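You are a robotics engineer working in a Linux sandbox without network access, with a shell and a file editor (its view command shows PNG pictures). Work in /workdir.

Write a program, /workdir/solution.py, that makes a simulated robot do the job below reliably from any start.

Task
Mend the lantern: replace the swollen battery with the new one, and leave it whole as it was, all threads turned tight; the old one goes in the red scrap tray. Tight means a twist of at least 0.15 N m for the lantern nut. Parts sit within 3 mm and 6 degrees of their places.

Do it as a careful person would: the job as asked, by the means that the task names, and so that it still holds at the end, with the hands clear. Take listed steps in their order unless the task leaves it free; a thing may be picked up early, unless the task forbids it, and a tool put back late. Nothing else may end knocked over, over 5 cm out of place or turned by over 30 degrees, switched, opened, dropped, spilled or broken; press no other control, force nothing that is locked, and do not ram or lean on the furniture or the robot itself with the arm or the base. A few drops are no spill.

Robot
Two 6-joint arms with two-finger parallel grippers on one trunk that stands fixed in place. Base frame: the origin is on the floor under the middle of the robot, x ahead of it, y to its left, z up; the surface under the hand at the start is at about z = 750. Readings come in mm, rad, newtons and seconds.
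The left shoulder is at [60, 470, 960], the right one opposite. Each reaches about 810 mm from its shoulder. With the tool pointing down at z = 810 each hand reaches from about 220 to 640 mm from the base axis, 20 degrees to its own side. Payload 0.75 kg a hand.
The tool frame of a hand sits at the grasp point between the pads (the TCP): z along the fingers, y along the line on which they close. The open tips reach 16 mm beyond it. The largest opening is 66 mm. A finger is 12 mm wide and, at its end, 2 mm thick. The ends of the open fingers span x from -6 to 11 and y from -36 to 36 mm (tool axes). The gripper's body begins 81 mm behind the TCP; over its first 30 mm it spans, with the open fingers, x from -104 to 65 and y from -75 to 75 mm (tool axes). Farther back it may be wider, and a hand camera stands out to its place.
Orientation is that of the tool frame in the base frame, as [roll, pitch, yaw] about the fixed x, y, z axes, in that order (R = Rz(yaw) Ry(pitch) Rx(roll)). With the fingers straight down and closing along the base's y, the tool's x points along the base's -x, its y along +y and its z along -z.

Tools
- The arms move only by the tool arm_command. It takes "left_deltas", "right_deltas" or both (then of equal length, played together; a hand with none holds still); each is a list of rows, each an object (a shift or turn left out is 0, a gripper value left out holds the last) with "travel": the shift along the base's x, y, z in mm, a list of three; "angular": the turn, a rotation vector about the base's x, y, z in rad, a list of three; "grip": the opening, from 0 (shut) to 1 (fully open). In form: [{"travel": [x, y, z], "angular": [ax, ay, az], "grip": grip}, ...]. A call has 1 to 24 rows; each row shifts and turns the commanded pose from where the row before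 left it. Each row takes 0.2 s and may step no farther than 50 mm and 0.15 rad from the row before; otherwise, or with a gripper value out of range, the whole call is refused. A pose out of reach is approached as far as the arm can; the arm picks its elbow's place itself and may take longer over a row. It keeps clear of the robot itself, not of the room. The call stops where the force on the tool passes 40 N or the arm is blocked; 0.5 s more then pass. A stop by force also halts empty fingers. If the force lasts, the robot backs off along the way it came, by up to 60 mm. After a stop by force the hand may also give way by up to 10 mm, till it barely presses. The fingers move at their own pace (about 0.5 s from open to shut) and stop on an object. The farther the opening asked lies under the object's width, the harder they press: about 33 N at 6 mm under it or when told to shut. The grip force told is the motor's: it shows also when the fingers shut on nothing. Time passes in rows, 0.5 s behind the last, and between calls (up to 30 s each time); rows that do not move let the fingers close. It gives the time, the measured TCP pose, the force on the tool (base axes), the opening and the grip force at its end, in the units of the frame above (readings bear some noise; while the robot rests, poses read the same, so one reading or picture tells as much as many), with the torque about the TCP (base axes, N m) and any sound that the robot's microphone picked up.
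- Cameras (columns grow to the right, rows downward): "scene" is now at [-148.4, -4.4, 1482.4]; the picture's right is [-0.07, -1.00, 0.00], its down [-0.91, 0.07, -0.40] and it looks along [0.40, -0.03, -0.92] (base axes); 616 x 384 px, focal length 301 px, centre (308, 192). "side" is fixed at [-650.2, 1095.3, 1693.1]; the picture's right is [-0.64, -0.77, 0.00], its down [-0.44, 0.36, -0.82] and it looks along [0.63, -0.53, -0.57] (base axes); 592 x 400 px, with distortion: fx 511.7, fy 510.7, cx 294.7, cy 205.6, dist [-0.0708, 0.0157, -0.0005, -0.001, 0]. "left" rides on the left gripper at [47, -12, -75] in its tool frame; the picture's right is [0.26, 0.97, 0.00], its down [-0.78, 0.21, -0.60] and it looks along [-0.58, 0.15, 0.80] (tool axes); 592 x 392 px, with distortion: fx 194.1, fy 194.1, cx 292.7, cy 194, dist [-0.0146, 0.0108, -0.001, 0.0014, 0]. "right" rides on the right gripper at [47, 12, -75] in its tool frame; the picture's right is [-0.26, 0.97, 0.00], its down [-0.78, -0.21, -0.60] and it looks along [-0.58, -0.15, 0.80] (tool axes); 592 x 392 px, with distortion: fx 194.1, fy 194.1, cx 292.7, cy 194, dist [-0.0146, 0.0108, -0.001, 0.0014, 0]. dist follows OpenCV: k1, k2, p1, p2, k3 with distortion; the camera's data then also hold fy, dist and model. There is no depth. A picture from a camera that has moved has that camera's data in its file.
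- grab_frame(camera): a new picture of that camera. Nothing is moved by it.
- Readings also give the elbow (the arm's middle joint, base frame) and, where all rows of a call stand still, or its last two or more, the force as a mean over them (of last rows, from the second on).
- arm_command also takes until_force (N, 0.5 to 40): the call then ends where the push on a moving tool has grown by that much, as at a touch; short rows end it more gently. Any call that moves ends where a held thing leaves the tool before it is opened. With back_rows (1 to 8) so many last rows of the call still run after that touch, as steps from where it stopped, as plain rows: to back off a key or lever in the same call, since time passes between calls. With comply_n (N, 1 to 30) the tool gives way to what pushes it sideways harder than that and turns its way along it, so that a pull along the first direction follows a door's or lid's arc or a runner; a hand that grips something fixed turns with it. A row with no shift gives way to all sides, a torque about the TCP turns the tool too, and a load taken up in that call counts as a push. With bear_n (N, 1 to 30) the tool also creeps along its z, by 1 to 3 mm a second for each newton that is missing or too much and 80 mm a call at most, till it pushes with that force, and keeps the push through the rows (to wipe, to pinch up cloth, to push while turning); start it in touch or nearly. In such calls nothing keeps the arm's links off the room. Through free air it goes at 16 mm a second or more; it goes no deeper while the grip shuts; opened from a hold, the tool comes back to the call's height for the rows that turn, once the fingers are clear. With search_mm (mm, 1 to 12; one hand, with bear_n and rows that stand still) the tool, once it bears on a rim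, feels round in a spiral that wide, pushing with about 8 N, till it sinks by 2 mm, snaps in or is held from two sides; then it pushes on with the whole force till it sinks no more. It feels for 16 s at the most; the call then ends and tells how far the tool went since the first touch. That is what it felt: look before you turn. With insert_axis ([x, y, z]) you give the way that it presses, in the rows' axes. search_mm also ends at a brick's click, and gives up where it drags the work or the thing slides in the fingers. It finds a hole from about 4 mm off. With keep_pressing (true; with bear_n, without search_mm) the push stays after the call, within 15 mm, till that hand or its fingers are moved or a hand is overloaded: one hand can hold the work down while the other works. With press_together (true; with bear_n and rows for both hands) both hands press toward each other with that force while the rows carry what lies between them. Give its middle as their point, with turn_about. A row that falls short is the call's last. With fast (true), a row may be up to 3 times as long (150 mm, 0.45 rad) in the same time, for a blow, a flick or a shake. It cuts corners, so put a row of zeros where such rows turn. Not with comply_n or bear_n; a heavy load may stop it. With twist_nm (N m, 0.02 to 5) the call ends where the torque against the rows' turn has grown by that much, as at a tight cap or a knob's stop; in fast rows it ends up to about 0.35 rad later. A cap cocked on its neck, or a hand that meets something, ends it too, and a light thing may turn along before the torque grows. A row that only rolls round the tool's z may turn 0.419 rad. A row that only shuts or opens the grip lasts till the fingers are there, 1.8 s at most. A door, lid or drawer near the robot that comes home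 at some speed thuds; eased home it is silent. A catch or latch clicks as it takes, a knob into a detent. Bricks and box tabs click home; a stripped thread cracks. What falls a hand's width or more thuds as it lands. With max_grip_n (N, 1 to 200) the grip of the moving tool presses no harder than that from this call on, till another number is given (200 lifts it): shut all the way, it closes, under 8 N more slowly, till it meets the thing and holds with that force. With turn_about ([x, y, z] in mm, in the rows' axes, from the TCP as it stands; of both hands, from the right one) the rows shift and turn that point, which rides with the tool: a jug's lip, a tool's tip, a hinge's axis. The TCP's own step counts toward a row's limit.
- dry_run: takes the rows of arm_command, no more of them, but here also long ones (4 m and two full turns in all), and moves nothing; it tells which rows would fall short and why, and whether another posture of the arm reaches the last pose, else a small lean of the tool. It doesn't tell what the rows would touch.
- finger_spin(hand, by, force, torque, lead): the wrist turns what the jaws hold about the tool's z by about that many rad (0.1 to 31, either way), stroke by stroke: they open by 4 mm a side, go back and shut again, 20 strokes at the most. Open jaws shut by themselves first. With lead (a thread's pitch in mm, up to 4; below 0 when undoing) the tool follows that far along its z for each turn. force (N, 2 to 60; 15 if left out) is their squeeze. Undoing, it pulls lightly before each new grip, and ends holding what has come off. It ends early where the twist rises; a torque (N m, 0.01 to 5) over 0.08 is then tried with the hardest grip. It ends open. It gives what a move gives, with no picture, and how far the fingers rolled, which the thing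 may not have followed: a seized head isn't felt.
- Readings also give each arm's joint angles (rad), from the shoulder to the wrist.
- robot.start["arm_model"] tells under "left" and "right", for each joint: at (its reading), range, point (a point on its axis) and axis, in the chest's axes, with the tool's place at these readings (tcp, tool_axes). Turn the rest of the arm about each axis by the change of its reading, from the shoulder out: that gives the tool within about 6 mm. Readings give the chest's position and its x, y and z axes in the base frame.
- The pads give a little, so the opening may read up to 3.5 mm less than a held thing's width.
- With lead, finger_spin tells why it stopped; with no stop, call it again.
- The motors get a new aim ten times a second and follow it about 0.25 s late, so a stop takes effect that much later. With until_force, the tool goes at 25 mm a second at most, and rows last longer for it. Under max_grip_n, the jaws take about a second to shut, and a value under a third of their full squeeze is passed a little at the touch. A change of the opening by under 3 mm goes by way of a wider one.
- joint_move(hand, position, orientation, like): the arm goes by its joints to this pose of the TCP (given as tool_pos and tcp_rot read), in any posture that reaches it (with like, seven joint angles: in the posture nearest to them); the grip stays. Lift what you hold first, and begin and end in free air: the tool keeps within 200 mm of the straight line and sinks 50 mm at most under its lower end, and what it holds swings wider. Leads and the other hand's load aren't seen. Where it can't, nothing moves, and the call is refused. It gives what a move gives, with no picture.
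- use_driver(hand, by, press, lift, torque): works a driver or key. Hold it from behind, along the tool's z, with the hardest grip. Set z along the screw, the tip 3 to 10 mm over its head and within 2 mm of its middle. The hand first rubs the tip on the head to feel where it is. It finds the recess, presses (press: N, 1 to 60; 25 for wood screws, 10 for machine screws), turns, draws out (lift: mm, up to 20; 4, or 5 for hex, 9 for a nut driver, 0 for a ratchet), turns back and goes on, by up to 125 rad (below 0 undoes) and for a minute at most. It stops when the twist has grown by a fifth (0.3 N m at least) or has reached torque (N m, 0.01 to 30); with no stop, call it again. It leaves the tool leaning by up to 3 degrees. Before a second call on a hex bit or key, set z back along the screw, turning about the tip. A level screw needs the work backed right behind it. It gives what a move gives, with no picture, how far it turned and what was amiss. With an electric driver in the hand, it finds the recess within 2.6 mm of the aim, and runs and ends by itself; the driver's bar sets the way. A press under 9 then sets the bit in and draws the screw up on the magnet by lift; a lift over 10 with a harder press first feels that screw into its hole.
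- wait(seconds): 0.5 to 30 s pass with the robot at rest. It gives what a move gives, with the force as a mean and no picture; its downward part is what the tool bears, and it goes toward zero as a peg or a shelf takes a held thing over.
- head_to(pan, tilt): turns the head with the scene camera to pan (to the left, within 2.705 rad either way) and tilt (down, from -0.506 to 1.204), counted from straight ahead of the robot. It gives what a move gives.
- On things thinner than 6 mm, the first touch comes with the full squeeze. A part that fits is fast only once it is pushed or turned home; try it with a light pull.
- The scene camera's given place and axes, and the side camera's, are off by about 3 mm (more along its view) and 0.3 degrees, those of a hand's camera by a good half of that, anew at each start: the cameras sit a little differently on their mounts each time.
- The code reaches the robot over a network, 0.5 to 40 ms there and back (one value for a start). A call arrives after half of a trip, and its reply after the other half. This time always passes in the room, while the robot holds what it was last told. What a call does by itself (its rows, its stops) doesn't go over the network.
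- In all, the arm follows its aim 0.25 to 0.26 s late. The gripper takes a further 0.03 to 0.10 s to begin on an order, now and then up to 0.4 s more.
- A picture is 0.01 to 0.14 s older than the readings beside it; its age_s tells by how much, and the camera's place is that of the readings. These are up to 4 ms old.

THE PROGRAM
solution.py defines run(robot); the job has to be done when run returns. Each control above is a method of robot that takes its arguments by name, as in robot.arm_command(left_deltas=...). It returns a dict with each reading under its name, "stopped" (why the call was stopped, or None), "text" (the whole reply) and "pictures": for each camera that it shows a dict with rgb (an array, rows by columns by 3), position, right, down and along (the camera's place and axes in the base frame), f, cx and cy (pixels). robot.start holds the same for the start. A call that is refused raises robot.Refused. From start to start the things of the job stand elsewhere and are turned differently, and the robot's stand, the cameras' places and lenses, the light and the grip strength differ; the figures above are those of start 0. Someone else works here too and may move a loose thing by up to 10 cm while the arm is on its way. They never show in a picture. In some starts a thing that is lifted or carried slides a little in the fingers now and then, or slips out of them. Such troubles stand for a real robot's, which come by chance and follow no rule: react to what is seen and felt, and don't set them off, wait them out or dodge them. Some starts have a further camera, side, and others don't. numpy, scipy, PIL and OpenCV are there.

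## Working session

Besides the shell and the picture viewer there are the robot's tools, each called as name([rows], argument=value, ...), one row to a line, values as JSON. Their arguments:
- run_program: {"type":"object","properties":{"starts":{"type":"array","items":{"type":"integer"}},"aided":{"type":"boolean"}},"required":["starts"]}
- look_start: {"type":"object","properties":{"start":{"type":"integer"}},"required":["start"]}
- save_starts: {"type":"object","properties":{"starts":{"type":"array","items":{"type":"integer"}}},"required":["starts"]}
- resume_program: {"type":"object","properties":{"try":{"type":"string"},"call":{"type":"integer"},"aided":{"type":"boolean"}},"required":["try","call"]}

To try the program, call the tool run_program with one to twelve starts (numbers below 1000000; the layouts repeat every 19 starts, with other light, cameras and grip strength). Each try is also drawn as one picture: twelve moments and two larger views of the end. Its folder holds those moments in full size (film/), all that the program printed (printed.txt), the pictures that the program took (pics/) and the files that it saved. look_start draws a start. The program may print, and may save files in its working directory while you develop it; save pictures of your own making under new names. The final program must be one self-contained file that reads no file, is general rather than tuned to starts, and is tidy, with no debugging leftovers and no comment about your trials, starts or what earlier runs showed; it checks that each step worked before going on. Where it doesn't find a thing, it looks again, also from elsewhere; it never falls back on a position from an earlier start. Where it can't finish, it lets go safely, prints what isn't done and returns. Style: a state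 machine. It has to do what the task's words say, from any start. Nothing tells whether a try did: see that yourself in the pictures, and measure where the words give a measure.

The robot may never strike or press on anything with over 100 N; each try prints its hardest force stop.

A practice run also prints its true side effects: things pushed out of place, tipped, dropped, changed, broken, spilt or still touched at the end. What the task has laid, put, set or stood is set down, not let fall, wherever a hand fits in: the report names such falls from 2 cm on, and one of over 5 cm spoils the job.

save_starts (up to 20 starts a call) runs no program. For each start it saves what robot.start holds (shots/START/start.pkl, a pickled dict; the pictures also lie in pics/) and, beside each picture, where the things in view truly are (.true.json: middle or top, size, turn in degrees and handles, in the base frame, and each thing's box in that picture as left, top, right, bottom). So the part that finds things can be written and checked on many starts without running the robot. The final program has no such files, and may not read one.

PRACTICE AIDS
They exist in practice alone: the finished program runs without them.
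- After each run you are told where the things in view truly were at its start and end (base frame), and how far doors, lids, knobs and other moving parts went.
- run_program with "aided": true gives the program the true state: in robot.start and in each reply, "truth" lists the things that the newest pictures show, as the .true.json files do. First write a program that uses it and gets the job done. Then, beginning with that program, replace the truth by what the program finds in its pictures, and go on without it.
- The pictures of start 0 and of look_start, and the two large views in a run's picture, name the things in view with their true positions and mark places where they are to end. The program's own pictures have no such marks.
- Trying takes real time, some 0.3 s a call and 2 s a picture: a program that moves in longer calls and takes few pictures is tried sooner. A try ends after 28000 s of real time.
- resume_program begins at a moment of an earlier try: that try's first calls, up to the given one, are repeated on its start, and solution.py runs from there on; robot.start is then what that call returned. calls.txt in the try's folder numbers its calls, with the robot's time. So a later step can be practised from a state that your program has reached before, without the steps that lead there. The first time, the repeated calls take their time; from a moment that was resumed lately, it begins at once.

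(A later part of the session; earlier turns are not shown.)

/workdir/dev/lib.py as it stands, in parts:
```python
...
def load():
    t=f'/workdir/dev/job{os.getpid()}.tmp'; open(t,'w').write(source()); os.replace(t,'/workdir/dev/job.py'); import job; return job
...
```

run_program(starts=[1333,1344,1330,1331,1334,1336,1338,1339,1341,1342,1345,1347])

```text
start 1333: the program ran to its end; ended at 752 s after 571 calls; force stops 0; side effects: none; picture: runs/043_start1333/film.png
truly, at the start (base frame, mm): lantern base middle [495.0, 166.0, 830.0], turned -85.0 degrees; new battery middle [511.0, 54.0, 788.0], turned -35.0 degrees; lantern deck middle [496.0, 166.0, 845.0], turned -85.0 degrees; lantern globe middle [496.0, 166.0, 864.0], turned -85.0 degrees; lantern nut middle [496.0, 166.0, 906.0], turned -85.0 degrees; red scrap tray inside top [464.0, -284.0, 754.0], turned -66.0 degrees; blue repair board middle [452.0, 48.0, 754.0], turned -90.0 degrees; red scrap tray middle [464.0, -284.0, 765.0], turned -66.0 degrees; tweezers middle [629.0, -78.0, 755.0], turned 76.0 degrees; tweezer leaf middle [631.0, -91.0, 754.0], turned to -0.0 degrees (shut 0.0, open 4.0); driver chip middle [633.0, 30.0, 751.0], turned -50.0 degrees; red probe lead middle [655.0, 12.0, 753.0]
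truly, at the end (base frame, mm): lantern base middle [495.0, 167.0, 830.0], turned -90.0 degrees; new battery middle [495.0, 193.0, 793.0], turned -90.0 degrees; lantern deck middle [495.0, 166.0, 845.0], turned -90.0 degrees; lantern globe middle [495.0, 167.0, 864.0], turned -89.0 degrees; lantern nut middle [496.0, 167.0, 906.0], turned 126.0 degrees; swollen battery middle [466.0, -282.0, 786.0], turned 25.0 degrees; red scrap tray inside top [464.0, -284.0, 754.0], turned -66.0 degrees; lantern leaflet middle [449.0, 533.0, 883.0], turned -89.0 degrees; red scrap tray middle [464.0, -284.0, 765.0], turned -66.0 degrees
truly, parts that move: tweezer leaf turns from 0 (shut) to 4 (open) degrees: -0 at the start, -0 to -0 on the way, -0 at the end; iron strip switch turns from -12 (shut) to 12 (open) degrees: -12 at the start, -12 to -12 on the way, -12 at the end; pump release button slides from 0 (shut) to 3 (open) mm: -0 at the start, -0 to -0 on the way, -0 at the end
The nut is on by 6.3 turns and tight with 0.28 N m.
The lantern is mended.

start 1344: the program ran to its end; ended at 865 s after 635 calls; force stops 0; side effects: none; picture: runs/043_start1344/film.png
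truly, at the start (base frame, mm): lantern base middle [457.0, 59.0, 830.0], turned -99.0 degrees; new battery middle [462.0, -61.0, 788.0], turned 97.0 degrees; lantern deck middle [458.0, 58.0, 845.0], turned -99.0 degrees; lantern globe middle [458.0, 58.0, 864.0], turned -99.0 degrees; lantern nut middle [458.0, 58.0, 906.0], turned -99.0 degrees; red scrap tray inside top [447.0, -250.0, 754.0], turned -106.0 degrees; blue repair board middle [463.0, 55.0, 754.0], turned -93.0 degrees; red scrap tray middle [447.0, -250.0, 765.0], turned -106.0 degrees
truly, at the end (base frame, mm): lantern base middle [450.0, 62.0, 830.0], turned -99.0 degrees; new battery middle [455.0, 88.0, 793.0], turned -99.0 degrees; lantern deck middle [451.0, 62.0, 845.0], turned -99.0 degrees; lantern globe middle [452.0, 62.0, 864.0], turned -100.0 degrees; lantern nut middle [451.0, 62.0, 906.0], turned 109.0 degrees; swollen battery middle [449.0, -249.0, 786.0], turned -151.0 degrees; red scrap tray inside top [448.0, -250.0, 754.0], turned -106.0 degrees; lantern leaflet middle [456.0, 505.0, 883.0], turned -93.0 degrees; red scrap tray middle [448.0, -250.0, 765.0], turned -106.0 degrees
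truly, parts that move: tweezer leaf turns from 0 (shut) to 4 (open) degrees: -0 at the start, -0 to -0 on the way, -0 at the end
The nut is on by 6.4 turns and tight with 0.26 N m.
The lantern is mended.

start 1330: the program ran to its end; ended at 690 s after 491 calls; force stops 0; side effects: none; picture: runs/043_start1330/film.png
truly, at the start (base frame, mm): lantern base middle [274.0, 182.0, 830.0], turned -94.0 degrees; new battery middle [277.0, 13.0, 788.0], turned -97.0 degrees; lantern deck middle [275.0, 182.0, 845.0], turned -94.0 degrees; lantern globe middle [275.0, 182.0, 864.0], turned -94.0 degrees; lantern nut middle [275.0, 182.0, 906.0], turned -94.0 degrees; red scrap tray inside top [335.0, -127.0, 754.0], turned -68.0 degrees; short stand iron plug middle [487.0, -480.0, 801.0], turned 90.0 degrees; spring stand iron plug middle [487.0, -540.0, 801.0], turned 90.0 degrees; iron strip switch middle [486.0, -425.0, 781.0], turned to -12.0 degrees (shut -12.0, open 12.0); spring stand iron cord middle [621.0, -448.0, 780.0]; short stand iron cord middle [631.0, -463.0, 771.0]; worn green sponge middle [618.0, -362.0, 780.0]; flux brush middle [641.0, -489.0, 770.0], turned -85.0 degrees; red tester clip middle [534.0, 302.0, 755.0], turned -98.0 degrees; black tester clip middle [546.0, 360.0, 755.0], turned -56.0 degrees; spare led board middle [670.0, -401.0, 793.0], turned -93.0 degrees
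truly, at the end (base frame, mm): lantern base middle [269.0, 189.0, 830.0], turned -104.0 degrees; new battery middle [277.0, 214.0, 793.0], turned -104.0 degrees; lantern deck middle [270.0, 189.0, 845.0], turned -104.0 degrees; lantern globe middle [270.0, 189.0, 864.0], turned -104.0 degrees; lantern nut middle [270.0, 189.0, 906.0], turned 100.0 degrees; swollen battery middle [330.0, -112.0, 786.0], turned -44.0 degrees; red scrap tray inside top [335.0, -127.0, 754.0], turned -68.0 degrees; short stand iron plug middle [487.0, -480.0, 801.0], turned 90.0 degrees; spring stand iron plug middle [487.0, -540.0, 801.0], turned 90.0 degrees; lantern leaflet middle [327.0, 680.0, 883.0], turned -88.0 degrees; iron strip switch middle [486.0, -425.0, 781.0], turned to -12.0 degrees (shut -12.0, open 12.0); blue repair board middle [319.0, 194.0, 754.0], turned -90.0 degrees; black tester clip middle [546.0, 360.0, 755.0], turned -56.0 degrees; red tester clip middle [534.0, 302.0, 755.0], turned -98.0 degrees; green hook clip lead middle [571.0, 500.0, 752.0]; black probe plug middle [574.0, 348.0, 754.0], turned -56.0 degrees
truly, parts that move: iron strip switch turns from -12 (shut) to 12 (open) degrees: -12 at the start, -12 to -12 on the way, -12 at the end; tweezer leaf turns from 0 (shut) to 4 (open) degrees: -0 at the start, -0 to -0 on the way, -0 at the end
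fit_deck: the lantern deck is not where it was
The nut is on by 6.4 turns and tight with 0.32 N m.
The lantern is mended.

start 1331: the program ran to its end; ended at 823 s after 586 calls; force stops 0; side effects: none; picture: runs/043_start1331/film.png
truly, at the start (base frame, mm): lantern base middle [310.0, 65.0, 830.0], turned -45.0 degrees; new battery middle [395.0, 108.0, 788.0], turned 89.0 degrees; lantern deck middle [310.0, 66.0, 845.0], turned -45.0 degrees; lantern globe middle [310.0, 66.0, 864.0], turned -45.0 degrees; lantern nut middle [310.0, 66.0, 906.0], turned -45.0 degrees; red scrap tray inside top [365.0, -304.0, 754.0], turned -86.0 degrees; tweezers middle [479.0, -78.0, 755.0], turned 76.0 degrees; tweezer leaf middle [481.0, -91.0, 754.0], turned to -0.0 degrees (shut 0.0, open 4.0); red scrap tray middle [365.0, -304.0, 765.0], turned -86.0 degrees; blue repair board middle [326.0, 54.0, 754.0], turned -87.0 degrees; driver chip middle [483.0, 30.0, 751.0], turned -50.0 degrees; red probe lead middle [505.0, 12.0, 753.0]; red test probe middle [544.0, -4.0, 755.0], turned 97.0 degrees; desoldering pump middle [606.0, -225.0, 763.0], turned -173.0 degrees; empty bulb housing middle [550.0, -322.0, 769.0], turned 71.0 degrees; thread seal tape spool middle [611.0, -30.0, 763.0], turned -90.0 degrees
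truly, at the end (base frame, mm): lantern base middle [302.0, 71.0, 830.0], turned -51.0 degrees; new battery middle [286.0, 91.0, 793.0], turned -51.0 degrees; lantern deck middle [302.0, 71.0, 845.0], turned -51.0 degrees; lantern globe middle [302.0, 70.0, 864.0], turned -51.0 degrees; lantern nut middle [302.0, 71.0, 906.0], turned 150.0 degrees; swollen battery middle [376.0, -302.0, 786.0], turned 27.0 degrees; red scrap tray inside top [365.0, -304.0, 754.0], turned -86.0 degrees; lantern leaflet middle [318.0, 501.0, 883.0], turned -92.0 degrees; red scrap tray middle [365.0, -304.0, 765.0], turned -86.0 degrees; black crocodile clip middle [473.0, 461.0, 754.0], turned 176.0 degrees; iron strip switch middle [486.0, -575.0, 781.0], turned to -12.0 degrees (shut -12.0, open 12.0); short stand iron plug middle [487.0, -630.0, 801.0], turned 90.0 degrees; green hook clip middle [489.0, 505.0, 753.0], turned 99.0 degrees; yellow hook clip middle [501.0, 507.0, 753.0], turned 96.0 degrees; red hook clip middle [515.0, 496.0, 753.0], turned 103.0 degrees; usb lead socket middle [527.0, 524.0, 754.0], turned 95.0 degrees
truly, parts that move: tweezer leaf turns from 0 (shut) to 4 (open) degrees: -0 at the start, -0 to -0 on the way, -0 at the end; iron strip switch turns from -12 (shut) to 12 (open) degrees: -12 at the start, -12 to -12 on the way, -12 at the end; pump release button slides from 0 (shut) to 3 (open) mm: -0 at the start, -0 to -0 on the way, -0 at the end
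unscrew_nut: the left arm did not get there: stopped in row 1 (left hand): the held thing left the tool; the commanded pose is now the measured one
scrap_old_battery: the left arm did not get there: stopped in row 10 (left hand): the held thing left the tool; the commanded pose is now the measured one
The nut is on by 6.3 turns and tight with 0.28 N m.
The lantern is mended.

start 1334: the program ran to its end; ended at 754 s after 539 calls; force stops 0; side effects: none; picture: runs/043_start1334/film.png
truly, at the start (base frame, mm): lantern base middle [330.0, 59.0, 830.0], turned -65.0 degrees; new battery middle [335.0, -122.0, 788.0], turned 83.0 degrees; lantern deck middle [331.0, 60.0, 845.0], turned -65.0 degrees; lantern globe middle [331.0, 60.0, 864.0], turned -65.0 degrees; lantern nut middle [331.0, 60.0, 906.0], turned -65.0 degrees; red scrap tray inside top [370.0, -286.0, 754.0], turned -109.0 degrees; blue repair board middle [360.0, 34.0, 754.0], turned -88.0 degrees; red scrap tray middle [370.0, -286.0, 765.0], turned -109.0 degrees; tweezers middle [529.0, -78.0, 755.0], turned 76.0 degrees; tweezer leaf middle [531.0, -91.0, 754.0], turned to -0.0 degrees (shut 0.0, open 4.0); red probe lead middle [555.0, 12.0, 753.0]
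truly, at the end (base frame, mm): lantern base middle [324.0, 61.0, 830.0], turned -70.0 degrees; new battery middle [316.0, 86.0, 793.0], turned -69.0 degrees; lantern deck middle [325.0, 62.0, 845.0], turned -69.0 degrees; lantern globe middle [325.0, 62.0, 864.0], turned -69.0 degrees; lantern nut middle [325.0, 62.0, 906.0], turned 142.0 degrees; swollen battery middle [373.0, -285.0, 786.0], turned -154.0 degrees; red scrap tray inside top [370.0, -286.0, 754.0], turned -109.0 degrees; lantern leaflet middle [370.0, 550.0, 883.0], turned -92.0 degrees; red scrap tray middle [370.0, -286.0, 765.0], turned -109.0 degrees; black crocodile clip middle [523.0, 461.0, 754.0], turned 176.0 degrees; iron strip switch middle [536.0, -575.0, 781.0], turned to -12.0 degrees (shut -12.0, open 12.0); short stand iron plug middle [537.0, -630.0, 801.0], turned 90.0 degrees; green hook clip middle [539.0, 505.0, 753.0], turned 99.0 degrees; yellow hook clip middle [551.0, 507.0, 753.0], turned 96.0 degrees; red hook clip middle [565.0, 496.0, 753.0], turned 103.0 degrees
truly, parts that move: tweezer leaf turns from 0 (shut) to 4 (open) degrees: -0 at the start, -0 to -0 on the way, -0 at the end; iron strip switch turns from -12 (shut) to 12 (open) degrees: -12 at the start, -12 to -12 on the way, -12 at the end
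The nut is on by 6.3 turns and tight with 0.32 N m.
The lantern is mended.

start 1336: the program ran to its end; ended at 742 s after 558 calls; force stops 0; side effects: none; picture: runs/043_start1336/film.png
truly, at the start (base frame, mm): lantern base middle [335.0, 29.0, 830.0], turned -81.0 degrees; new battery middle [458.0, 102.0, 788.0], turned -54.0 degrees; lantern deck middle [336.0, 30.0, 845.0], turned -81.0 degrees; lantern globe middle [336.0, 30.0, 864.0], turned -81.0 degrees; lantern nut middle [336.0, 30.0, 906.0], turned -81.0 degrees; red scrap tray inside top [442.0, -274.0, 754.0], turned -91.0 degrees; blue repair board middle [380.0, 50.0, 754.0], turned -90.0 degrees; red scrap tray middle [442.0, -274.0, 765.0], turned -91.0 degrees; tweezers middle [529.0, -78.0, 755.0], turned 76.0 degrees; tweezer leaf middle [531.0, -91.0, 754.0], turned to -0.0 degrees (shut 0.0, open 4.0); driver chip middle [533.0, 30.0, 751.0], turned -50.0 degrees; red tester clip middle [584.0, 152.0, 755.0], turned -98.0 degrees; red probe lead middle [555.0, 12.0, 753.0]; red probe plug middle [595.0, 124.0, 754.0], turned -98.0 degrees; black probe lead middle [596.0, 119.0, 754.0]; black tester clip middle [596.0, 209.0, 755.0], turned -56.0 degrees
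truly, at the end (base frame, mm): lantern base middle [326.0, 42.0, 830.0], turned -86.0 degrees; new battery middle [326.0, 68.0, 793.0], turned -86.0 degrees; lantern deck middle [327.0, 42.0, 845.0], turned -86.0 degrees; lantern globe middle [327.0, 42.0, 864.0], turned -85.0 degrees; lantern nut middle [327.0, 42.0, 906.0], turned 121.0 degrees; swollen battery middle [444.0, -275.0, 786.0], turned -159.0 degrees; red scrap tray inside top [443.0, -274.0, 754.0], turned -91.0 degrees; lantern leaflet middle [359.0, 506.0, 883.0], turned -89.0 degrees; red scrap tray middle [443.0, -274.0, 765.0], turned -91.0 degrees; black crocodile clip middle [523.0, 461.0, 754.0], turned 176.0 degrees; iron strip switch middle [536.0, -575.0, 781.0], turned to -12.0 degrees (shut -12.0, open 12.0); short stand iron plug middle [537.0, -630.0, 801.0], turned 90.0 degrees; green hook clip middle [539.0, 505.0, 753.0], turned 99.0 degrees; yellow hook clip middle [551.0, 507.0, 753.0], turned 96.0 degrees; red hook clip middle [565.0, 496.0, 753.0], turned 103.0 degrees
truly, parts that move: tweezer leaf turns from 0 (shut) to 4 (open) degrees: -0 at the start, -0 to -0 on the way, -0 at the end; iron strip switch turns from -12 (shut) to 12 (open) degrees: -12 at the start, -12 to -12 on the way, -12 at the end; pump release button slides from 0 (shut) to 3 (open) mm: -0 at the start, -0 to -0 on the way, -0 at the end
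The nut is on by 6.3 turns and tight with 0.25 N m.
The lantern is mended.

start 1338: the program ran to its end; ended at 756 s after 540 calls; force stops 0; side effects: none; picture: runs/043_start1338/film.png
truly, at the start (base frame, mm): lantern base middle [366.0, 276.0, 830.0], turned -72.0 degrees; new battery middle [402.0, -22.0, 788.0], turned 50.0 degrees; lantern deck middle [367.0, 276.0, 845.0], turned -72.0 degrees; lantern globe middle [367.0, 276.0, 864.0], turned -72.0 degrees; lantern nut middle [367.0, 276.0, 906.0], turned -72.0 degrees; red scrap tray inside top [292.0, -165.0, 754.0], turned -102.0 degrees; short stand iron plug middle [487.0, -530.0, 801.0], turned 90.0 degrees; iron strip switch middle [486.0, -475.0, 781.0], turned to -12.0 degrees (shut -12.0, open 12.0); spring stand iron plug middle [487.0, -590.0, 801.0], turned 90.0 degrees; lantern leaflet middle [314.0, 631.0, 883.0], turned -86.0 degrees; spring stand iron cord middle [621.0, -498.0, 780.0]; worn green sponge middle [618.0, -412.0, 780.0]; short stand iron cord middle [631.0, -513.0, 771.0]; bottle cap middle [716.0, -342.0, 913.0], turned -90.0 degrees; black crocodile clip middle [473.0, 561.0, 754.0], turned 176.0 degrees; flux brush middle [641.0, -539.0, 770.0], turned -85.0 degrees
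truly, at the end (base frame, mm): lantern base middle [358.0, 278.0, 830.0], turned -82.0 degrees; new battery middle [356.0, 304.0, 793.0], turned -82.0 degrees; lantern deck middle [360.0, 278.0, 845.0], turned -82.0 degrees; lantern globe middle [360.0, 277.0, 864.0], turned -83.0 degrees; lantern nut middle [359.0, 278.0, 906.0], turned 102.0 degrees; swollen battery middle [295.0, -162.0, 786.0], turned -125.0 degrees; red scrap tray inside top [292.0, -164.0, 754.0], turned -102.0 degrees; lantern leaflet middle [314.0, 631.0, 883.0], turned -86.0 degrees; short stand iron plug middle [487.0, -530.0, 801.0], turned 90.0 degrees; iron strip switch middle [486.0, -475.0, 781.0], turned to -12.0 degrees (shut -12.0, open 12.0); spring stand iron plug middle [487.0, -590.0, 801.0], turned 90.0 degrees; red scrap tray middle [292.0, -164.0, 765.0], turned -102.0 degrees; black tester clip middle [546.0, 310.0, 755.0], turned -56.0 degrees; blue repair board middle [329.0, 154.0, 754.0], turned -87.0 degrees; green hook clip lead middle [571.0, 450.0, 752.0]; yellow hook clip lead middle [575.0, 453.0, 752.0]
truly, parts that move: iron strip switch turns from -12 (shut) to 12 (open) degrees: -12 at the start, -12 to -12 on the way, -12 at the end; tweezer leaf turns from 0 (shut) to 4 (open) degrees: -0 at the start, -0 to -0 on the way, -0 at the end; pump release button slides from 0 (shut) to 3 (open) mm: -0 at the start, -0 to -0 on the way, -0 at the end
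The nut is on by 6.3 turns and tight with 0.27 N m.
The lantern is mended.

start 1339: the program ran to its end; ended at 828 s after 595 calls; force stops 0; side effects: none; picture: runs/043_start1339/film.png
truly, at the start (base frame, mm): lantern base middle [402.0, 46.0, 830.0], turned -56.0 degrees; new battery middle [368.0, -116.0, 788.0], turned 0.0 degrees; lantern deck middle [403.0, 46.0, 845.0], turned -56.0 degrees; lantern globe middle [403.0, 46.0, 864.0], turned -56.0 degrees; lantern nut middle [403.0, 46.0, 906.0], turned -56.0 degrees; red scrap tray inside top [443.0, -321.0, 754.0], turned -74.0 degrees; red scrap tray middle [443.0, -321.0, 765.0], turned -74.0 degrees; blue repair board middle [425.0, 4.0, 754.0], turned -90.0 degrees; tweezers middle [579.0, -128.0, 755.0], turned 76.0 degrees; tweezer leaf middle [581.0, -141.0, 754.0], turned to -0.0 degrees (shut 0.0, open 4.0); red probe lead middle [605.0, -38.0, 753.0]; empty bulb housing middle [650.0, -372.0, 769.0], turned 71.0 degrees; red test probe middle [644.0, -54.0, 755.0], turned 97.0 degrees; desoldering pump middle [706.0, -275.0, 763.0], turned -173.0 degrees
truly, at the end (base frame, mm): lantern base middle [401.0, 41.0, 830.0], turned -69.0 degrees; new battery middle [392.0, 66.0, 793.0], turned -69.0 degrees; lantern deck middle [402.0, 42.0, 845.0], turned -69.0 degrees; lantern globe middle [401.0, 42.0, 864.0], turned -68.0 degrees; lantern nut middle [402.0, 42.0, 906.0], turned 88.0 degrees; swollen battery middle [447.0, -321.0, 786.0], turned -165.0 degrees; red scrap tray inside top [443.0, -321.0, 754.0], turned -74.0 degrees; lantern leaflet middle [428.0, 474.0, 883.0], turned -88.0 degrees; red scrap tray middle [443.0, -321.0, 765.0], turned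 -74.0 degrees
truly, parts that move: tweezer leaf turns from 0 (shut) to 4 (open) degrees: -0 at the start, -0 to -0 on the way, -0 at the end; pump release button slides from 0 (shut) to 3 (open) mm: -0 at the start, -0 to -0 on the way, -0 at the end; iron strip switch turns from -12 (shut) to 12 (open) degrees: -12 at the start, -12 to -12 on the way, -12 at the end
The nut is on by 6.3 turns and tight with 0.25 N m.
The lantern is mended.

start 1341: the program ran to its end; ended at 731 s after 552 calls; force stops 0; side effects: none; picture: runs/043_start1341/film.png
truly, at the start (base frame, mm): lantern base middle [406.0, 86.0, 830.0], turned -83.0 degrees; new battery middle [304.0, 155.0, 788.0], turned -103.0 degrees; lantern deck middle [407.0, 87.0, 845.0], turned -83.0 degrees; lantern globe middle [407.0, 87.0, 864.0], turned -83.0 degrees; lantern nut middle [407.0, 87.0, 906.0], turned -83.0 degrees; red scrap tray inside top [358.0, -193.0, 754.0], turned -95.0 degrees; blue repair board middle [366.0, 139.0, 754.0], turned -86.0 degrees; red scrap tray middle [358.0, -193.0, 765.0], turned -95.0 degrees; driver chip middle [533.0, 130.0, 751.0], turned -50.0 degrees; tweezers middle [529.0, 22.0, 755.0], turned 76.0 degrees; tweezer leaf middle [531.0, 9.0, 754.0], turned to -0.0 degrees (shut 0.0, open 4.0); red probe lead middle [555.0, 112.0, 753.0]; red tester clip middle [584.0, 252.0, 755.0], turned -98.0 degrees; black probe lead middle [596.0, 219.0, 754.0]; red probe plug middle [595.0, 224.0, 754.0], turned -98.0 degrees; faulty led board middle [637.0, 212.0, 778.0], turned -104.0 degrees
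truly, at the end (base frame, mm): lantern base middle [399.0, 91.0, 830.0], turned -88.0 degrees; new battery middle [399.0, 117.0, 793.0], turned -88.0 degrees; lantern deck middle [400.0, 91.0, 845.0], turned -88.0 degrees; lantern globe middle [401.0, 91.0, 864.0], turned -88.0 degrees; lantern nut middle [400.0, 91.0, 906.0], turned 87.0 degrees; swollen battery middle [361.0, -190.0, 786.0], turned -140.0 degrees; red scrap tray inside top [359.0, -192.0, 754.0], turned -95.0 degrees; lantern leaflet middle [363.0, 606.0, 883.0], turned -95.0 degrees; short stand iron plug middle [537.0, -530.0, 801.0], turned 90.0 degrees; iron strip switch middle [536.0, -475.0, 781.0], turned to -12.0 degrees (shut -12.0, open 12.0); spring stand iron plug middle [537.0, -590.0, 801.0], turned 90.0 degrees; red scrap tray middle [359.0, -192.0, 765.0], turned -95.0 degrees; black crocodile clip middle [523.0, 561.0, 754.0], turned 176.0 degrees
truly, parts that move: tweezer leaf turns from 0 (shut) to 4 (open) degrees: -0 at the start, -0 to -0 on the way, -0 at the end; iron strip switch turns from -12 (shut) to 12 (open) degrees: -12 at the start, -12 to -12 on the way, -12 at the end
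The nut is on by 6.3 turns and tight with 0.28 N m.
The lantern is mended.

start 1342: the program ran to its end; ended at 703 s after 525 calls; force stops 0; side effects: none; picture: runs/043_start1342/film.png
truly, at the start (base frame, mm): lantern base middle [487.0, 114.0, 830.0], turned -81.0 degrees; new battery middle [524.0, 262.0, 788.0], turned -149.0 degrees; lantern deck middle [488.0, 114.0, 845.0], turned -81.0 degrees; lantern globe middle [488.0, 114.0, 864.0], turned -81.0 degrees; lantern nut middle [488.0, 114.0, 906.0], turned -81.0 degrees; red scrap tray inside top [522.0, -200.0, 754.0], turned -84.0 degrees; blue repair board middle [480.0, 147.0, 754.0], turned -92.0 degrees; red scrap tray middle [522.0, -200.0, 765.0], turned -84.0 degrees
truly, at the end (base frame, mm): lantern base middle [482.0, 118.0, 830.0], turned -85.0 degrees; new battery middle [481.0, 145.0, 793.0], turned -85.0 degrees; lantern deck middle [483.0, 118.0, 845.0], turned -85.0 degrees; lantern globe middle [484.0, 119.0, 864.0], turned -85.0 degrees; lantern nut middle [483.0, 118.0, 906.0], turned 131.0 degrees; swollen battery middle [529.0, -198.0, 786.0], turned -153.0 degrees; red scrap tray inside top [522.0, -200.0, 754.0], turned -84.0 degrees; lantern leaflet middle [473.0, 593.0, 883.0], turned -91.0 degrees
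truly, parts that move: tweezer leaf turns from 0 (shut) to 4 (open) degrees: -0 at the start, -0 to -0 on the way, -0 at the end; pump release button slides from 0 (shut) to 3 (open) mm: -0 at the start, -0 to -0 on the way, -0 at the end; iron strip switch turns from -12 (shut) to 12 (open) degrees: -12 at the start, -12 to -12 on the way, -12 at the end
The nut is on by 6.3 turns and tight with 0.23 N m.
The lantern is mended.

start 1345: the program ran to its end; ended at 724 s after 528 calls; force stops 0; side effects: none; picture: runs/043_start1345/film.png
truly, at the start (base frame, mm): lantern base middle [357.0, 118.0, 830.0], turned -75.0 degrees; new battery middle [333.0, -15.0, 788.0], turned -118.0 degrees; lantern deck middle [358.0, 118.0, 845.0], turned -75.0 degrees; lantern globe middle [358.0, 118.0, 864.0], turned -75.0 degrees; lantern nut middle [358.0, 118.0, 906.0], turned -75.0 degrees; red scrap tray inside top [447.0, -164.0, 754.0], turned -85.0 degrees; blue repair board middle [366.0, 152.0, 754.0], turned -90.0 degrees; red scrap tray middle [447.0, -164.0, 765.0], turned -85.0 degrees; driver chip middle [533.0, 130.0, 751.0], turned -50.0 degrees; red tester clip middle [584.0, 252.0, 755.0], turned -98.0 degrees; red probe lead middle [555.0, 112.0, 753.0]; tweezers middle [529.0, 22.0, 755.0], turned 76.0 degrees; tweezer leaf middle [531.0, 9.0, 754.0], turned to -0.0 degrees (shut 0.0, open 4.0); black probe lead middle [596.0, 219.0, 754.0]; red probe plug middle [595.0, 224.0, 754.0], turned -98.0 degrees; black tester clip middle [596.0, 309.0, 755.0], turned -56.0 degrees
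truly, at the end (base frame, mm): lantern base middle [354.0, 123.0, 830.0], turned -81.0 degrees; new battery middle [351.0, 149.0, 793.0], turned -81.0 degrees; lantern deck middle [354.0, 122.0, 845.0], turned -81.0 degrees; lantern globe middle [354.0, 122.0, 864.0], turned -82.0 degrees; lantern nut middle [355.0, 123.0, 906.0], turned 108.0 degrees; swollen battery middle [449.0, -163.0, 786.0], turned 28.0 degrees; red scrap tray inside top [448.0, -163.0, 754.0], turned -85.0 degrees; lantern leaflet middle [363.0, 643.0, 883.0], turned -94.0 degrees; short stand iron plug middle [537.0, -530.0, 801.0], turned 90.0 degrees; iron strip switch middle [536.0, -475.0, 781.0], turned to -12.0 degrees (shut -12.0, open 12.0); spring stand iron plug middle [537.0, -590.0, 801.0], turned 90.0 degrees; blue repair board middle [366.0, 151.0, 754.0], turned -90.0 degrees
truly, parts that move: tweezer leaf turns from 0 (shut) to 4 (open) degrees: -0 at the start, -0 to -0 on the way, -0 at the end; iron strip switch turns from -12 (shut) to 12 (open) degrees: -12 at the start, -12 to -12 on the way, -12 at the end; pump release button slides from 0 (shut) to 3 (open) mm: -0 at the start, -0 to -0 on the way, -0 at the end
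fit_globe: the lantern globe is not where it was
The nut is on by 6.3 turns and tight with 0.24 N m.
The lantern is mended.

start 1347: the program ran to its end; ended at 752 s after 523 calls; force stops 0; side effects: none; picture: runs/043_start1347/film.png
truly, at the start (base frame, mm): lantern base middle [341.0, 246.0, 830.0], turned -112.0 degrees; new battery middle [367.0, 24.0, 789.0], turned -15.0 degrees; lantern deck middle [342.0, 245.0, 845.0], turned -112.0 degrees; lantern globe middle [342.0, 245.0, 864.0], turned -112.0 degrees; lantern nut middle [342.0, 245.0, 906.0], turned -112.0 degrees; red scrap tray inside top [385.0, -129.0, 754.0], turned -98.0 degrees; short stand iron plug middle [537.0, -480.0, 801.0], turned 90.0 degrees; spring stand iron plug middle [537.0, -540.0, 801.0], turned 90.0 degrees; iron strip switch middle [536.0, -425.0, 781.0], turned to -12.0 degrees (shut -12.0, open 12.0); lantern leaflet middle [351.0, 654.0, 883.0], turned -92.0 degrees; spring stand iron cord middle [671.0, -448.0, 780.0]; worn green sponge middle [668.0, -362.0, 780.0]; short stand iron cord middle [681.0, -463.0, 771.0]; flux brush middle [691.0, -489.0, 770.0], turned -85.0 degrees; black tester clip middle [596.0, 360.0, 755.0], turned -56.0 degrees; green hook clip lead middle [621.0, 500.0, 752.0]
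truly, at the end (base frame, mm): lantern base middle [335.0, 247.0, 830.0], turned -117.0 degrees; new battery middle [348.0, 270.0, 793.0], turned -117.0 degrees; lantern deck middle [336.0, 247.0, 845.0], turned -116.0 degrees; lantern globe middle [336.0, 247.0, 864.0], turned -116.0 degrees; lantern nut middle [336.0, 247.0, 906.0], turned 102.0 degrees; swollen battery middle [388.0, -127.0, 786.0], turned -144.0 degrees; red scrap tray inside top [385.0, -129.0, 754.0], turned -98.0 degrees; lantern leaflet middle [351.0, 654.0, 883.0], turned -92.0 degrees; short stand iron plug middle [537.0, -480.0, 801.0], turned 90.0 degrees; spring stand iron plug middle [537.0, -540.0, 801.0], turned 90.0 degrees; iron strip switch middle [536.0, -425.0, 781.0], turned to -12.0 degrees (shut -12.0, open 12.0); blue repair board middle [353.0, 209.0, 754.0], turned -90.0 degrees
truly, parts that move: iron strip switch turns from -12 (shut) to 12 (open) degrees: -12 at the start, -12 to -12 on the way, -12 at the end; tweezer leaf turns from 0 (shut) to 4 (open) degrees: -0 at the start, -0 to -0 on the way, -0 at the end; pump release button slides from 0 (shut) to 3 (open) mm: -0 at the start, -0 to -0 on the way, -0 at the end
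The nut is on by 6.4 turns and tight with 0.24 N m.
The lantern is mended.
```

```bash
cd /workdir; for s in 1333 1344 1330 1331 1334 1336 1338 1339 1341 1342 1345 1347; do cmp solution.py runs/043_start$s/solution.py; done; python - <<'E'
import cv2,numpy as np,glob,json
ims=[]
for s in (1333,1344,1330,1331,1334,1336,1338,1339,1341,1342,1345,1347):
    f=sorted(glob.glob(f'runs/043_start{s}/pics/*_scene.png'))[-1]; d=json.load(open(f[:-3]+'json')); im=cv2.imread(f)
    v=np.array([400,0,790])-d['position']; z=v@d['along']; c=(int(d['cx']+d['f']*(v@d['right'])/z),int(d['cy']+d['f']*(v@d['down'])/z))
    im=cv2.resize(im[max(0,c[1]-85):c[1]+75,max(0,c[0]-160):c[0]+160],(576,288),interpolation=cv2.INTER_CUBIC); cv2.putText(im,str(s),(4,22),0,.7,(0,255,255),2); ims.append(im)
cv2.imwrite('v/ends43.png',np.vstack([np.hstack(ims[k:k+3]) for k in range(0,12,3)]))
E
grep -n -i "open(\|pickle\|imwrite\|truth\|start [0-9]\|trial\|debug" solution.py; head -30 solution.py
```

```text
"""Mend the lantern: swap its swollen battery for the new one and close it again.

The arms' readings are only roughly true, so one Kalman filter keeps the arms' errors, the cameras'
mounts and the poses of all things, and every picture corrects it by the edges of known shapes.
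A state machine takes the lantern apart, changes the battery and puts it together again.
Lengths are in mm, angles in rad, poses are 4 x 4 matrices in the robot's base frame.
"""
from collections import Counter, namedtuple
from contextlib import suppress
from functools import partial

import cv2
import numpy as np
from scipy.ndimage import gaussian_filter1d
from scipy.spatial import ConvexHull, cKDTree
from scipy.spatial.transform import Rotation

# ---------------------------------------------------------------------------------------- geometry

X, Y, Z = np.eye(3)
DOWN = np.diag([-1.0, 1.0, -1.0])


def unit(v):
    return v / np.maximum(np.linalg.norm(v, axis=-1, keepdims=True), 1e-12)


def wrap(angle):
    return (angle + np.pi) % (2 * np.pi) - np.pi
```

View /workdir/v/ends43.png

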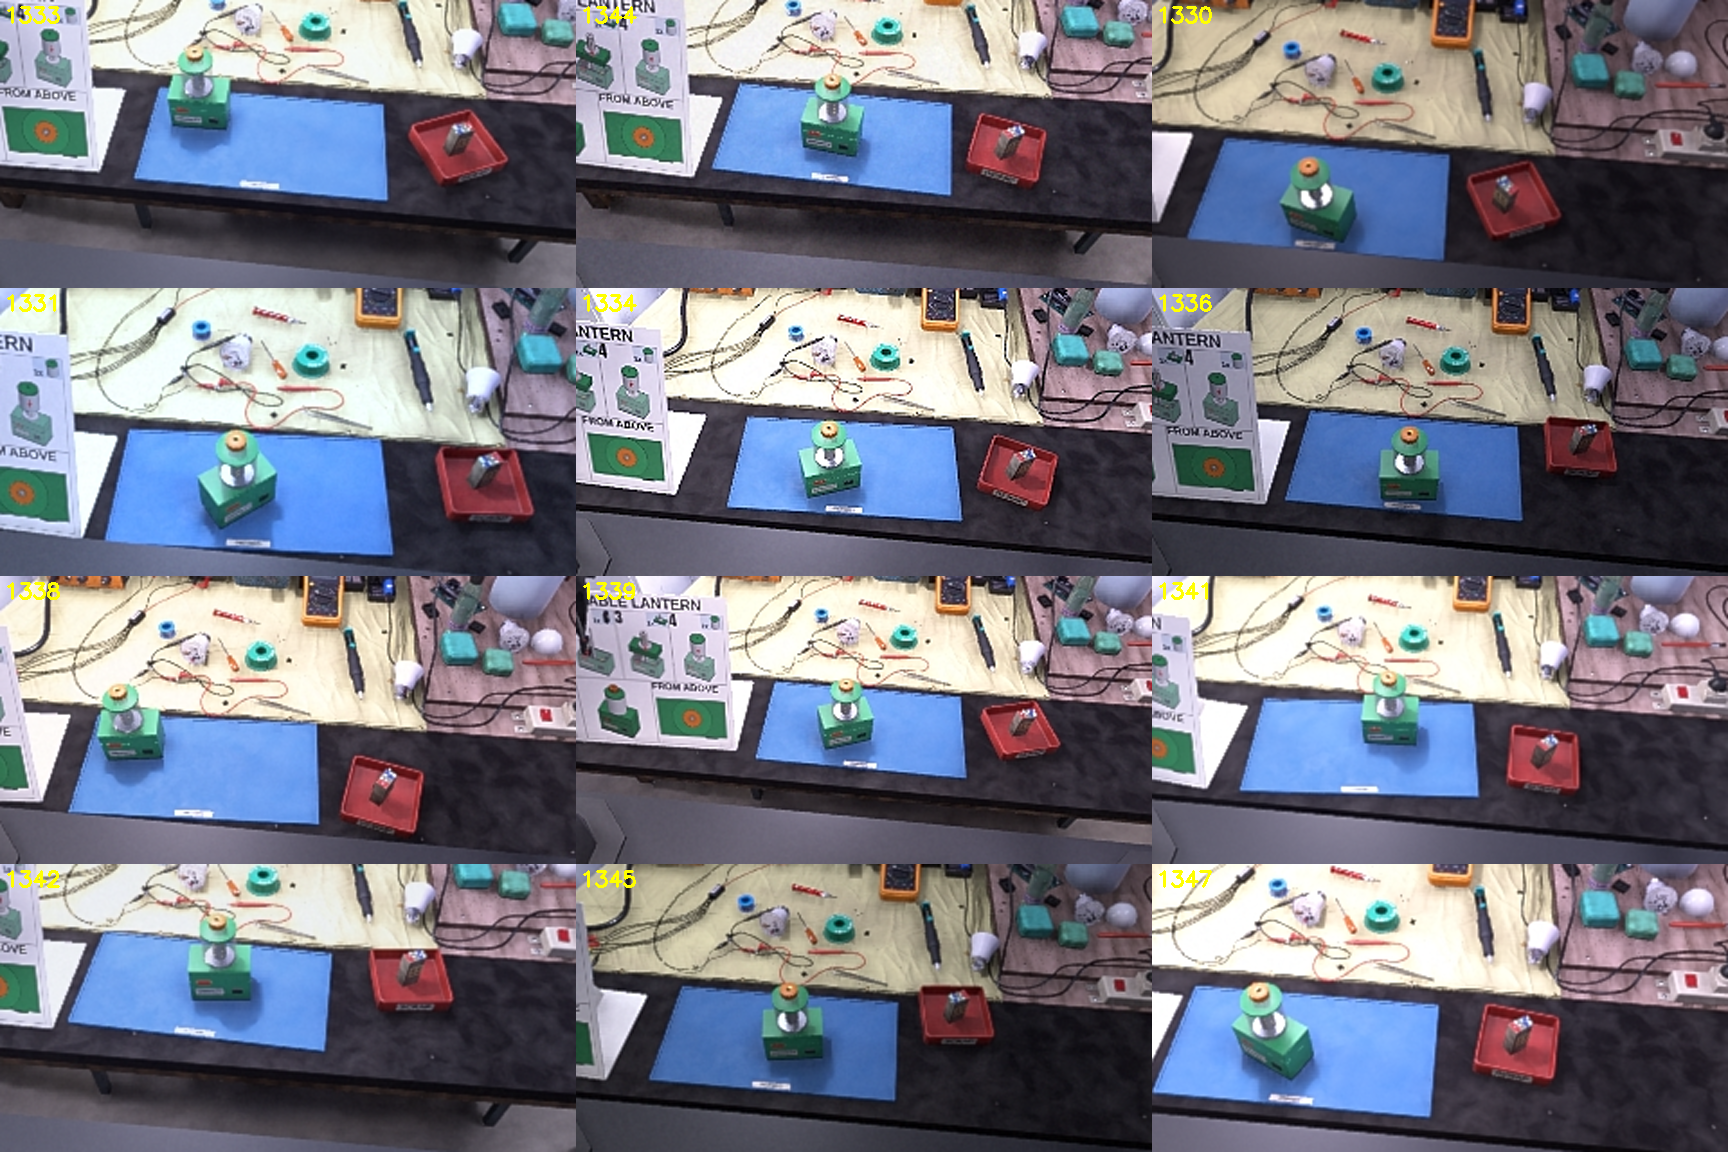

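View /workdir/runs/043_start1331/film.png

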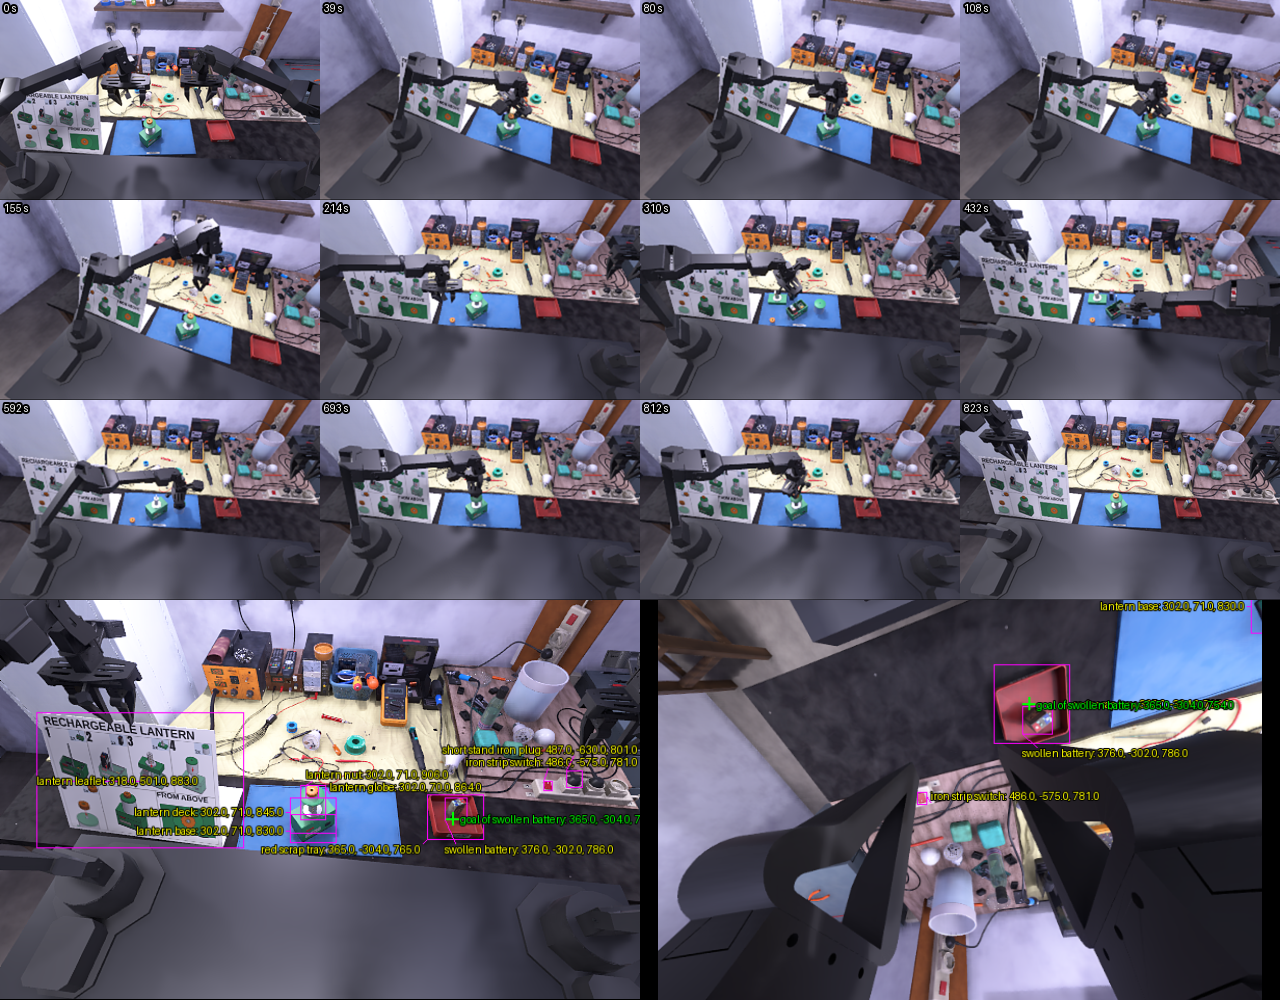

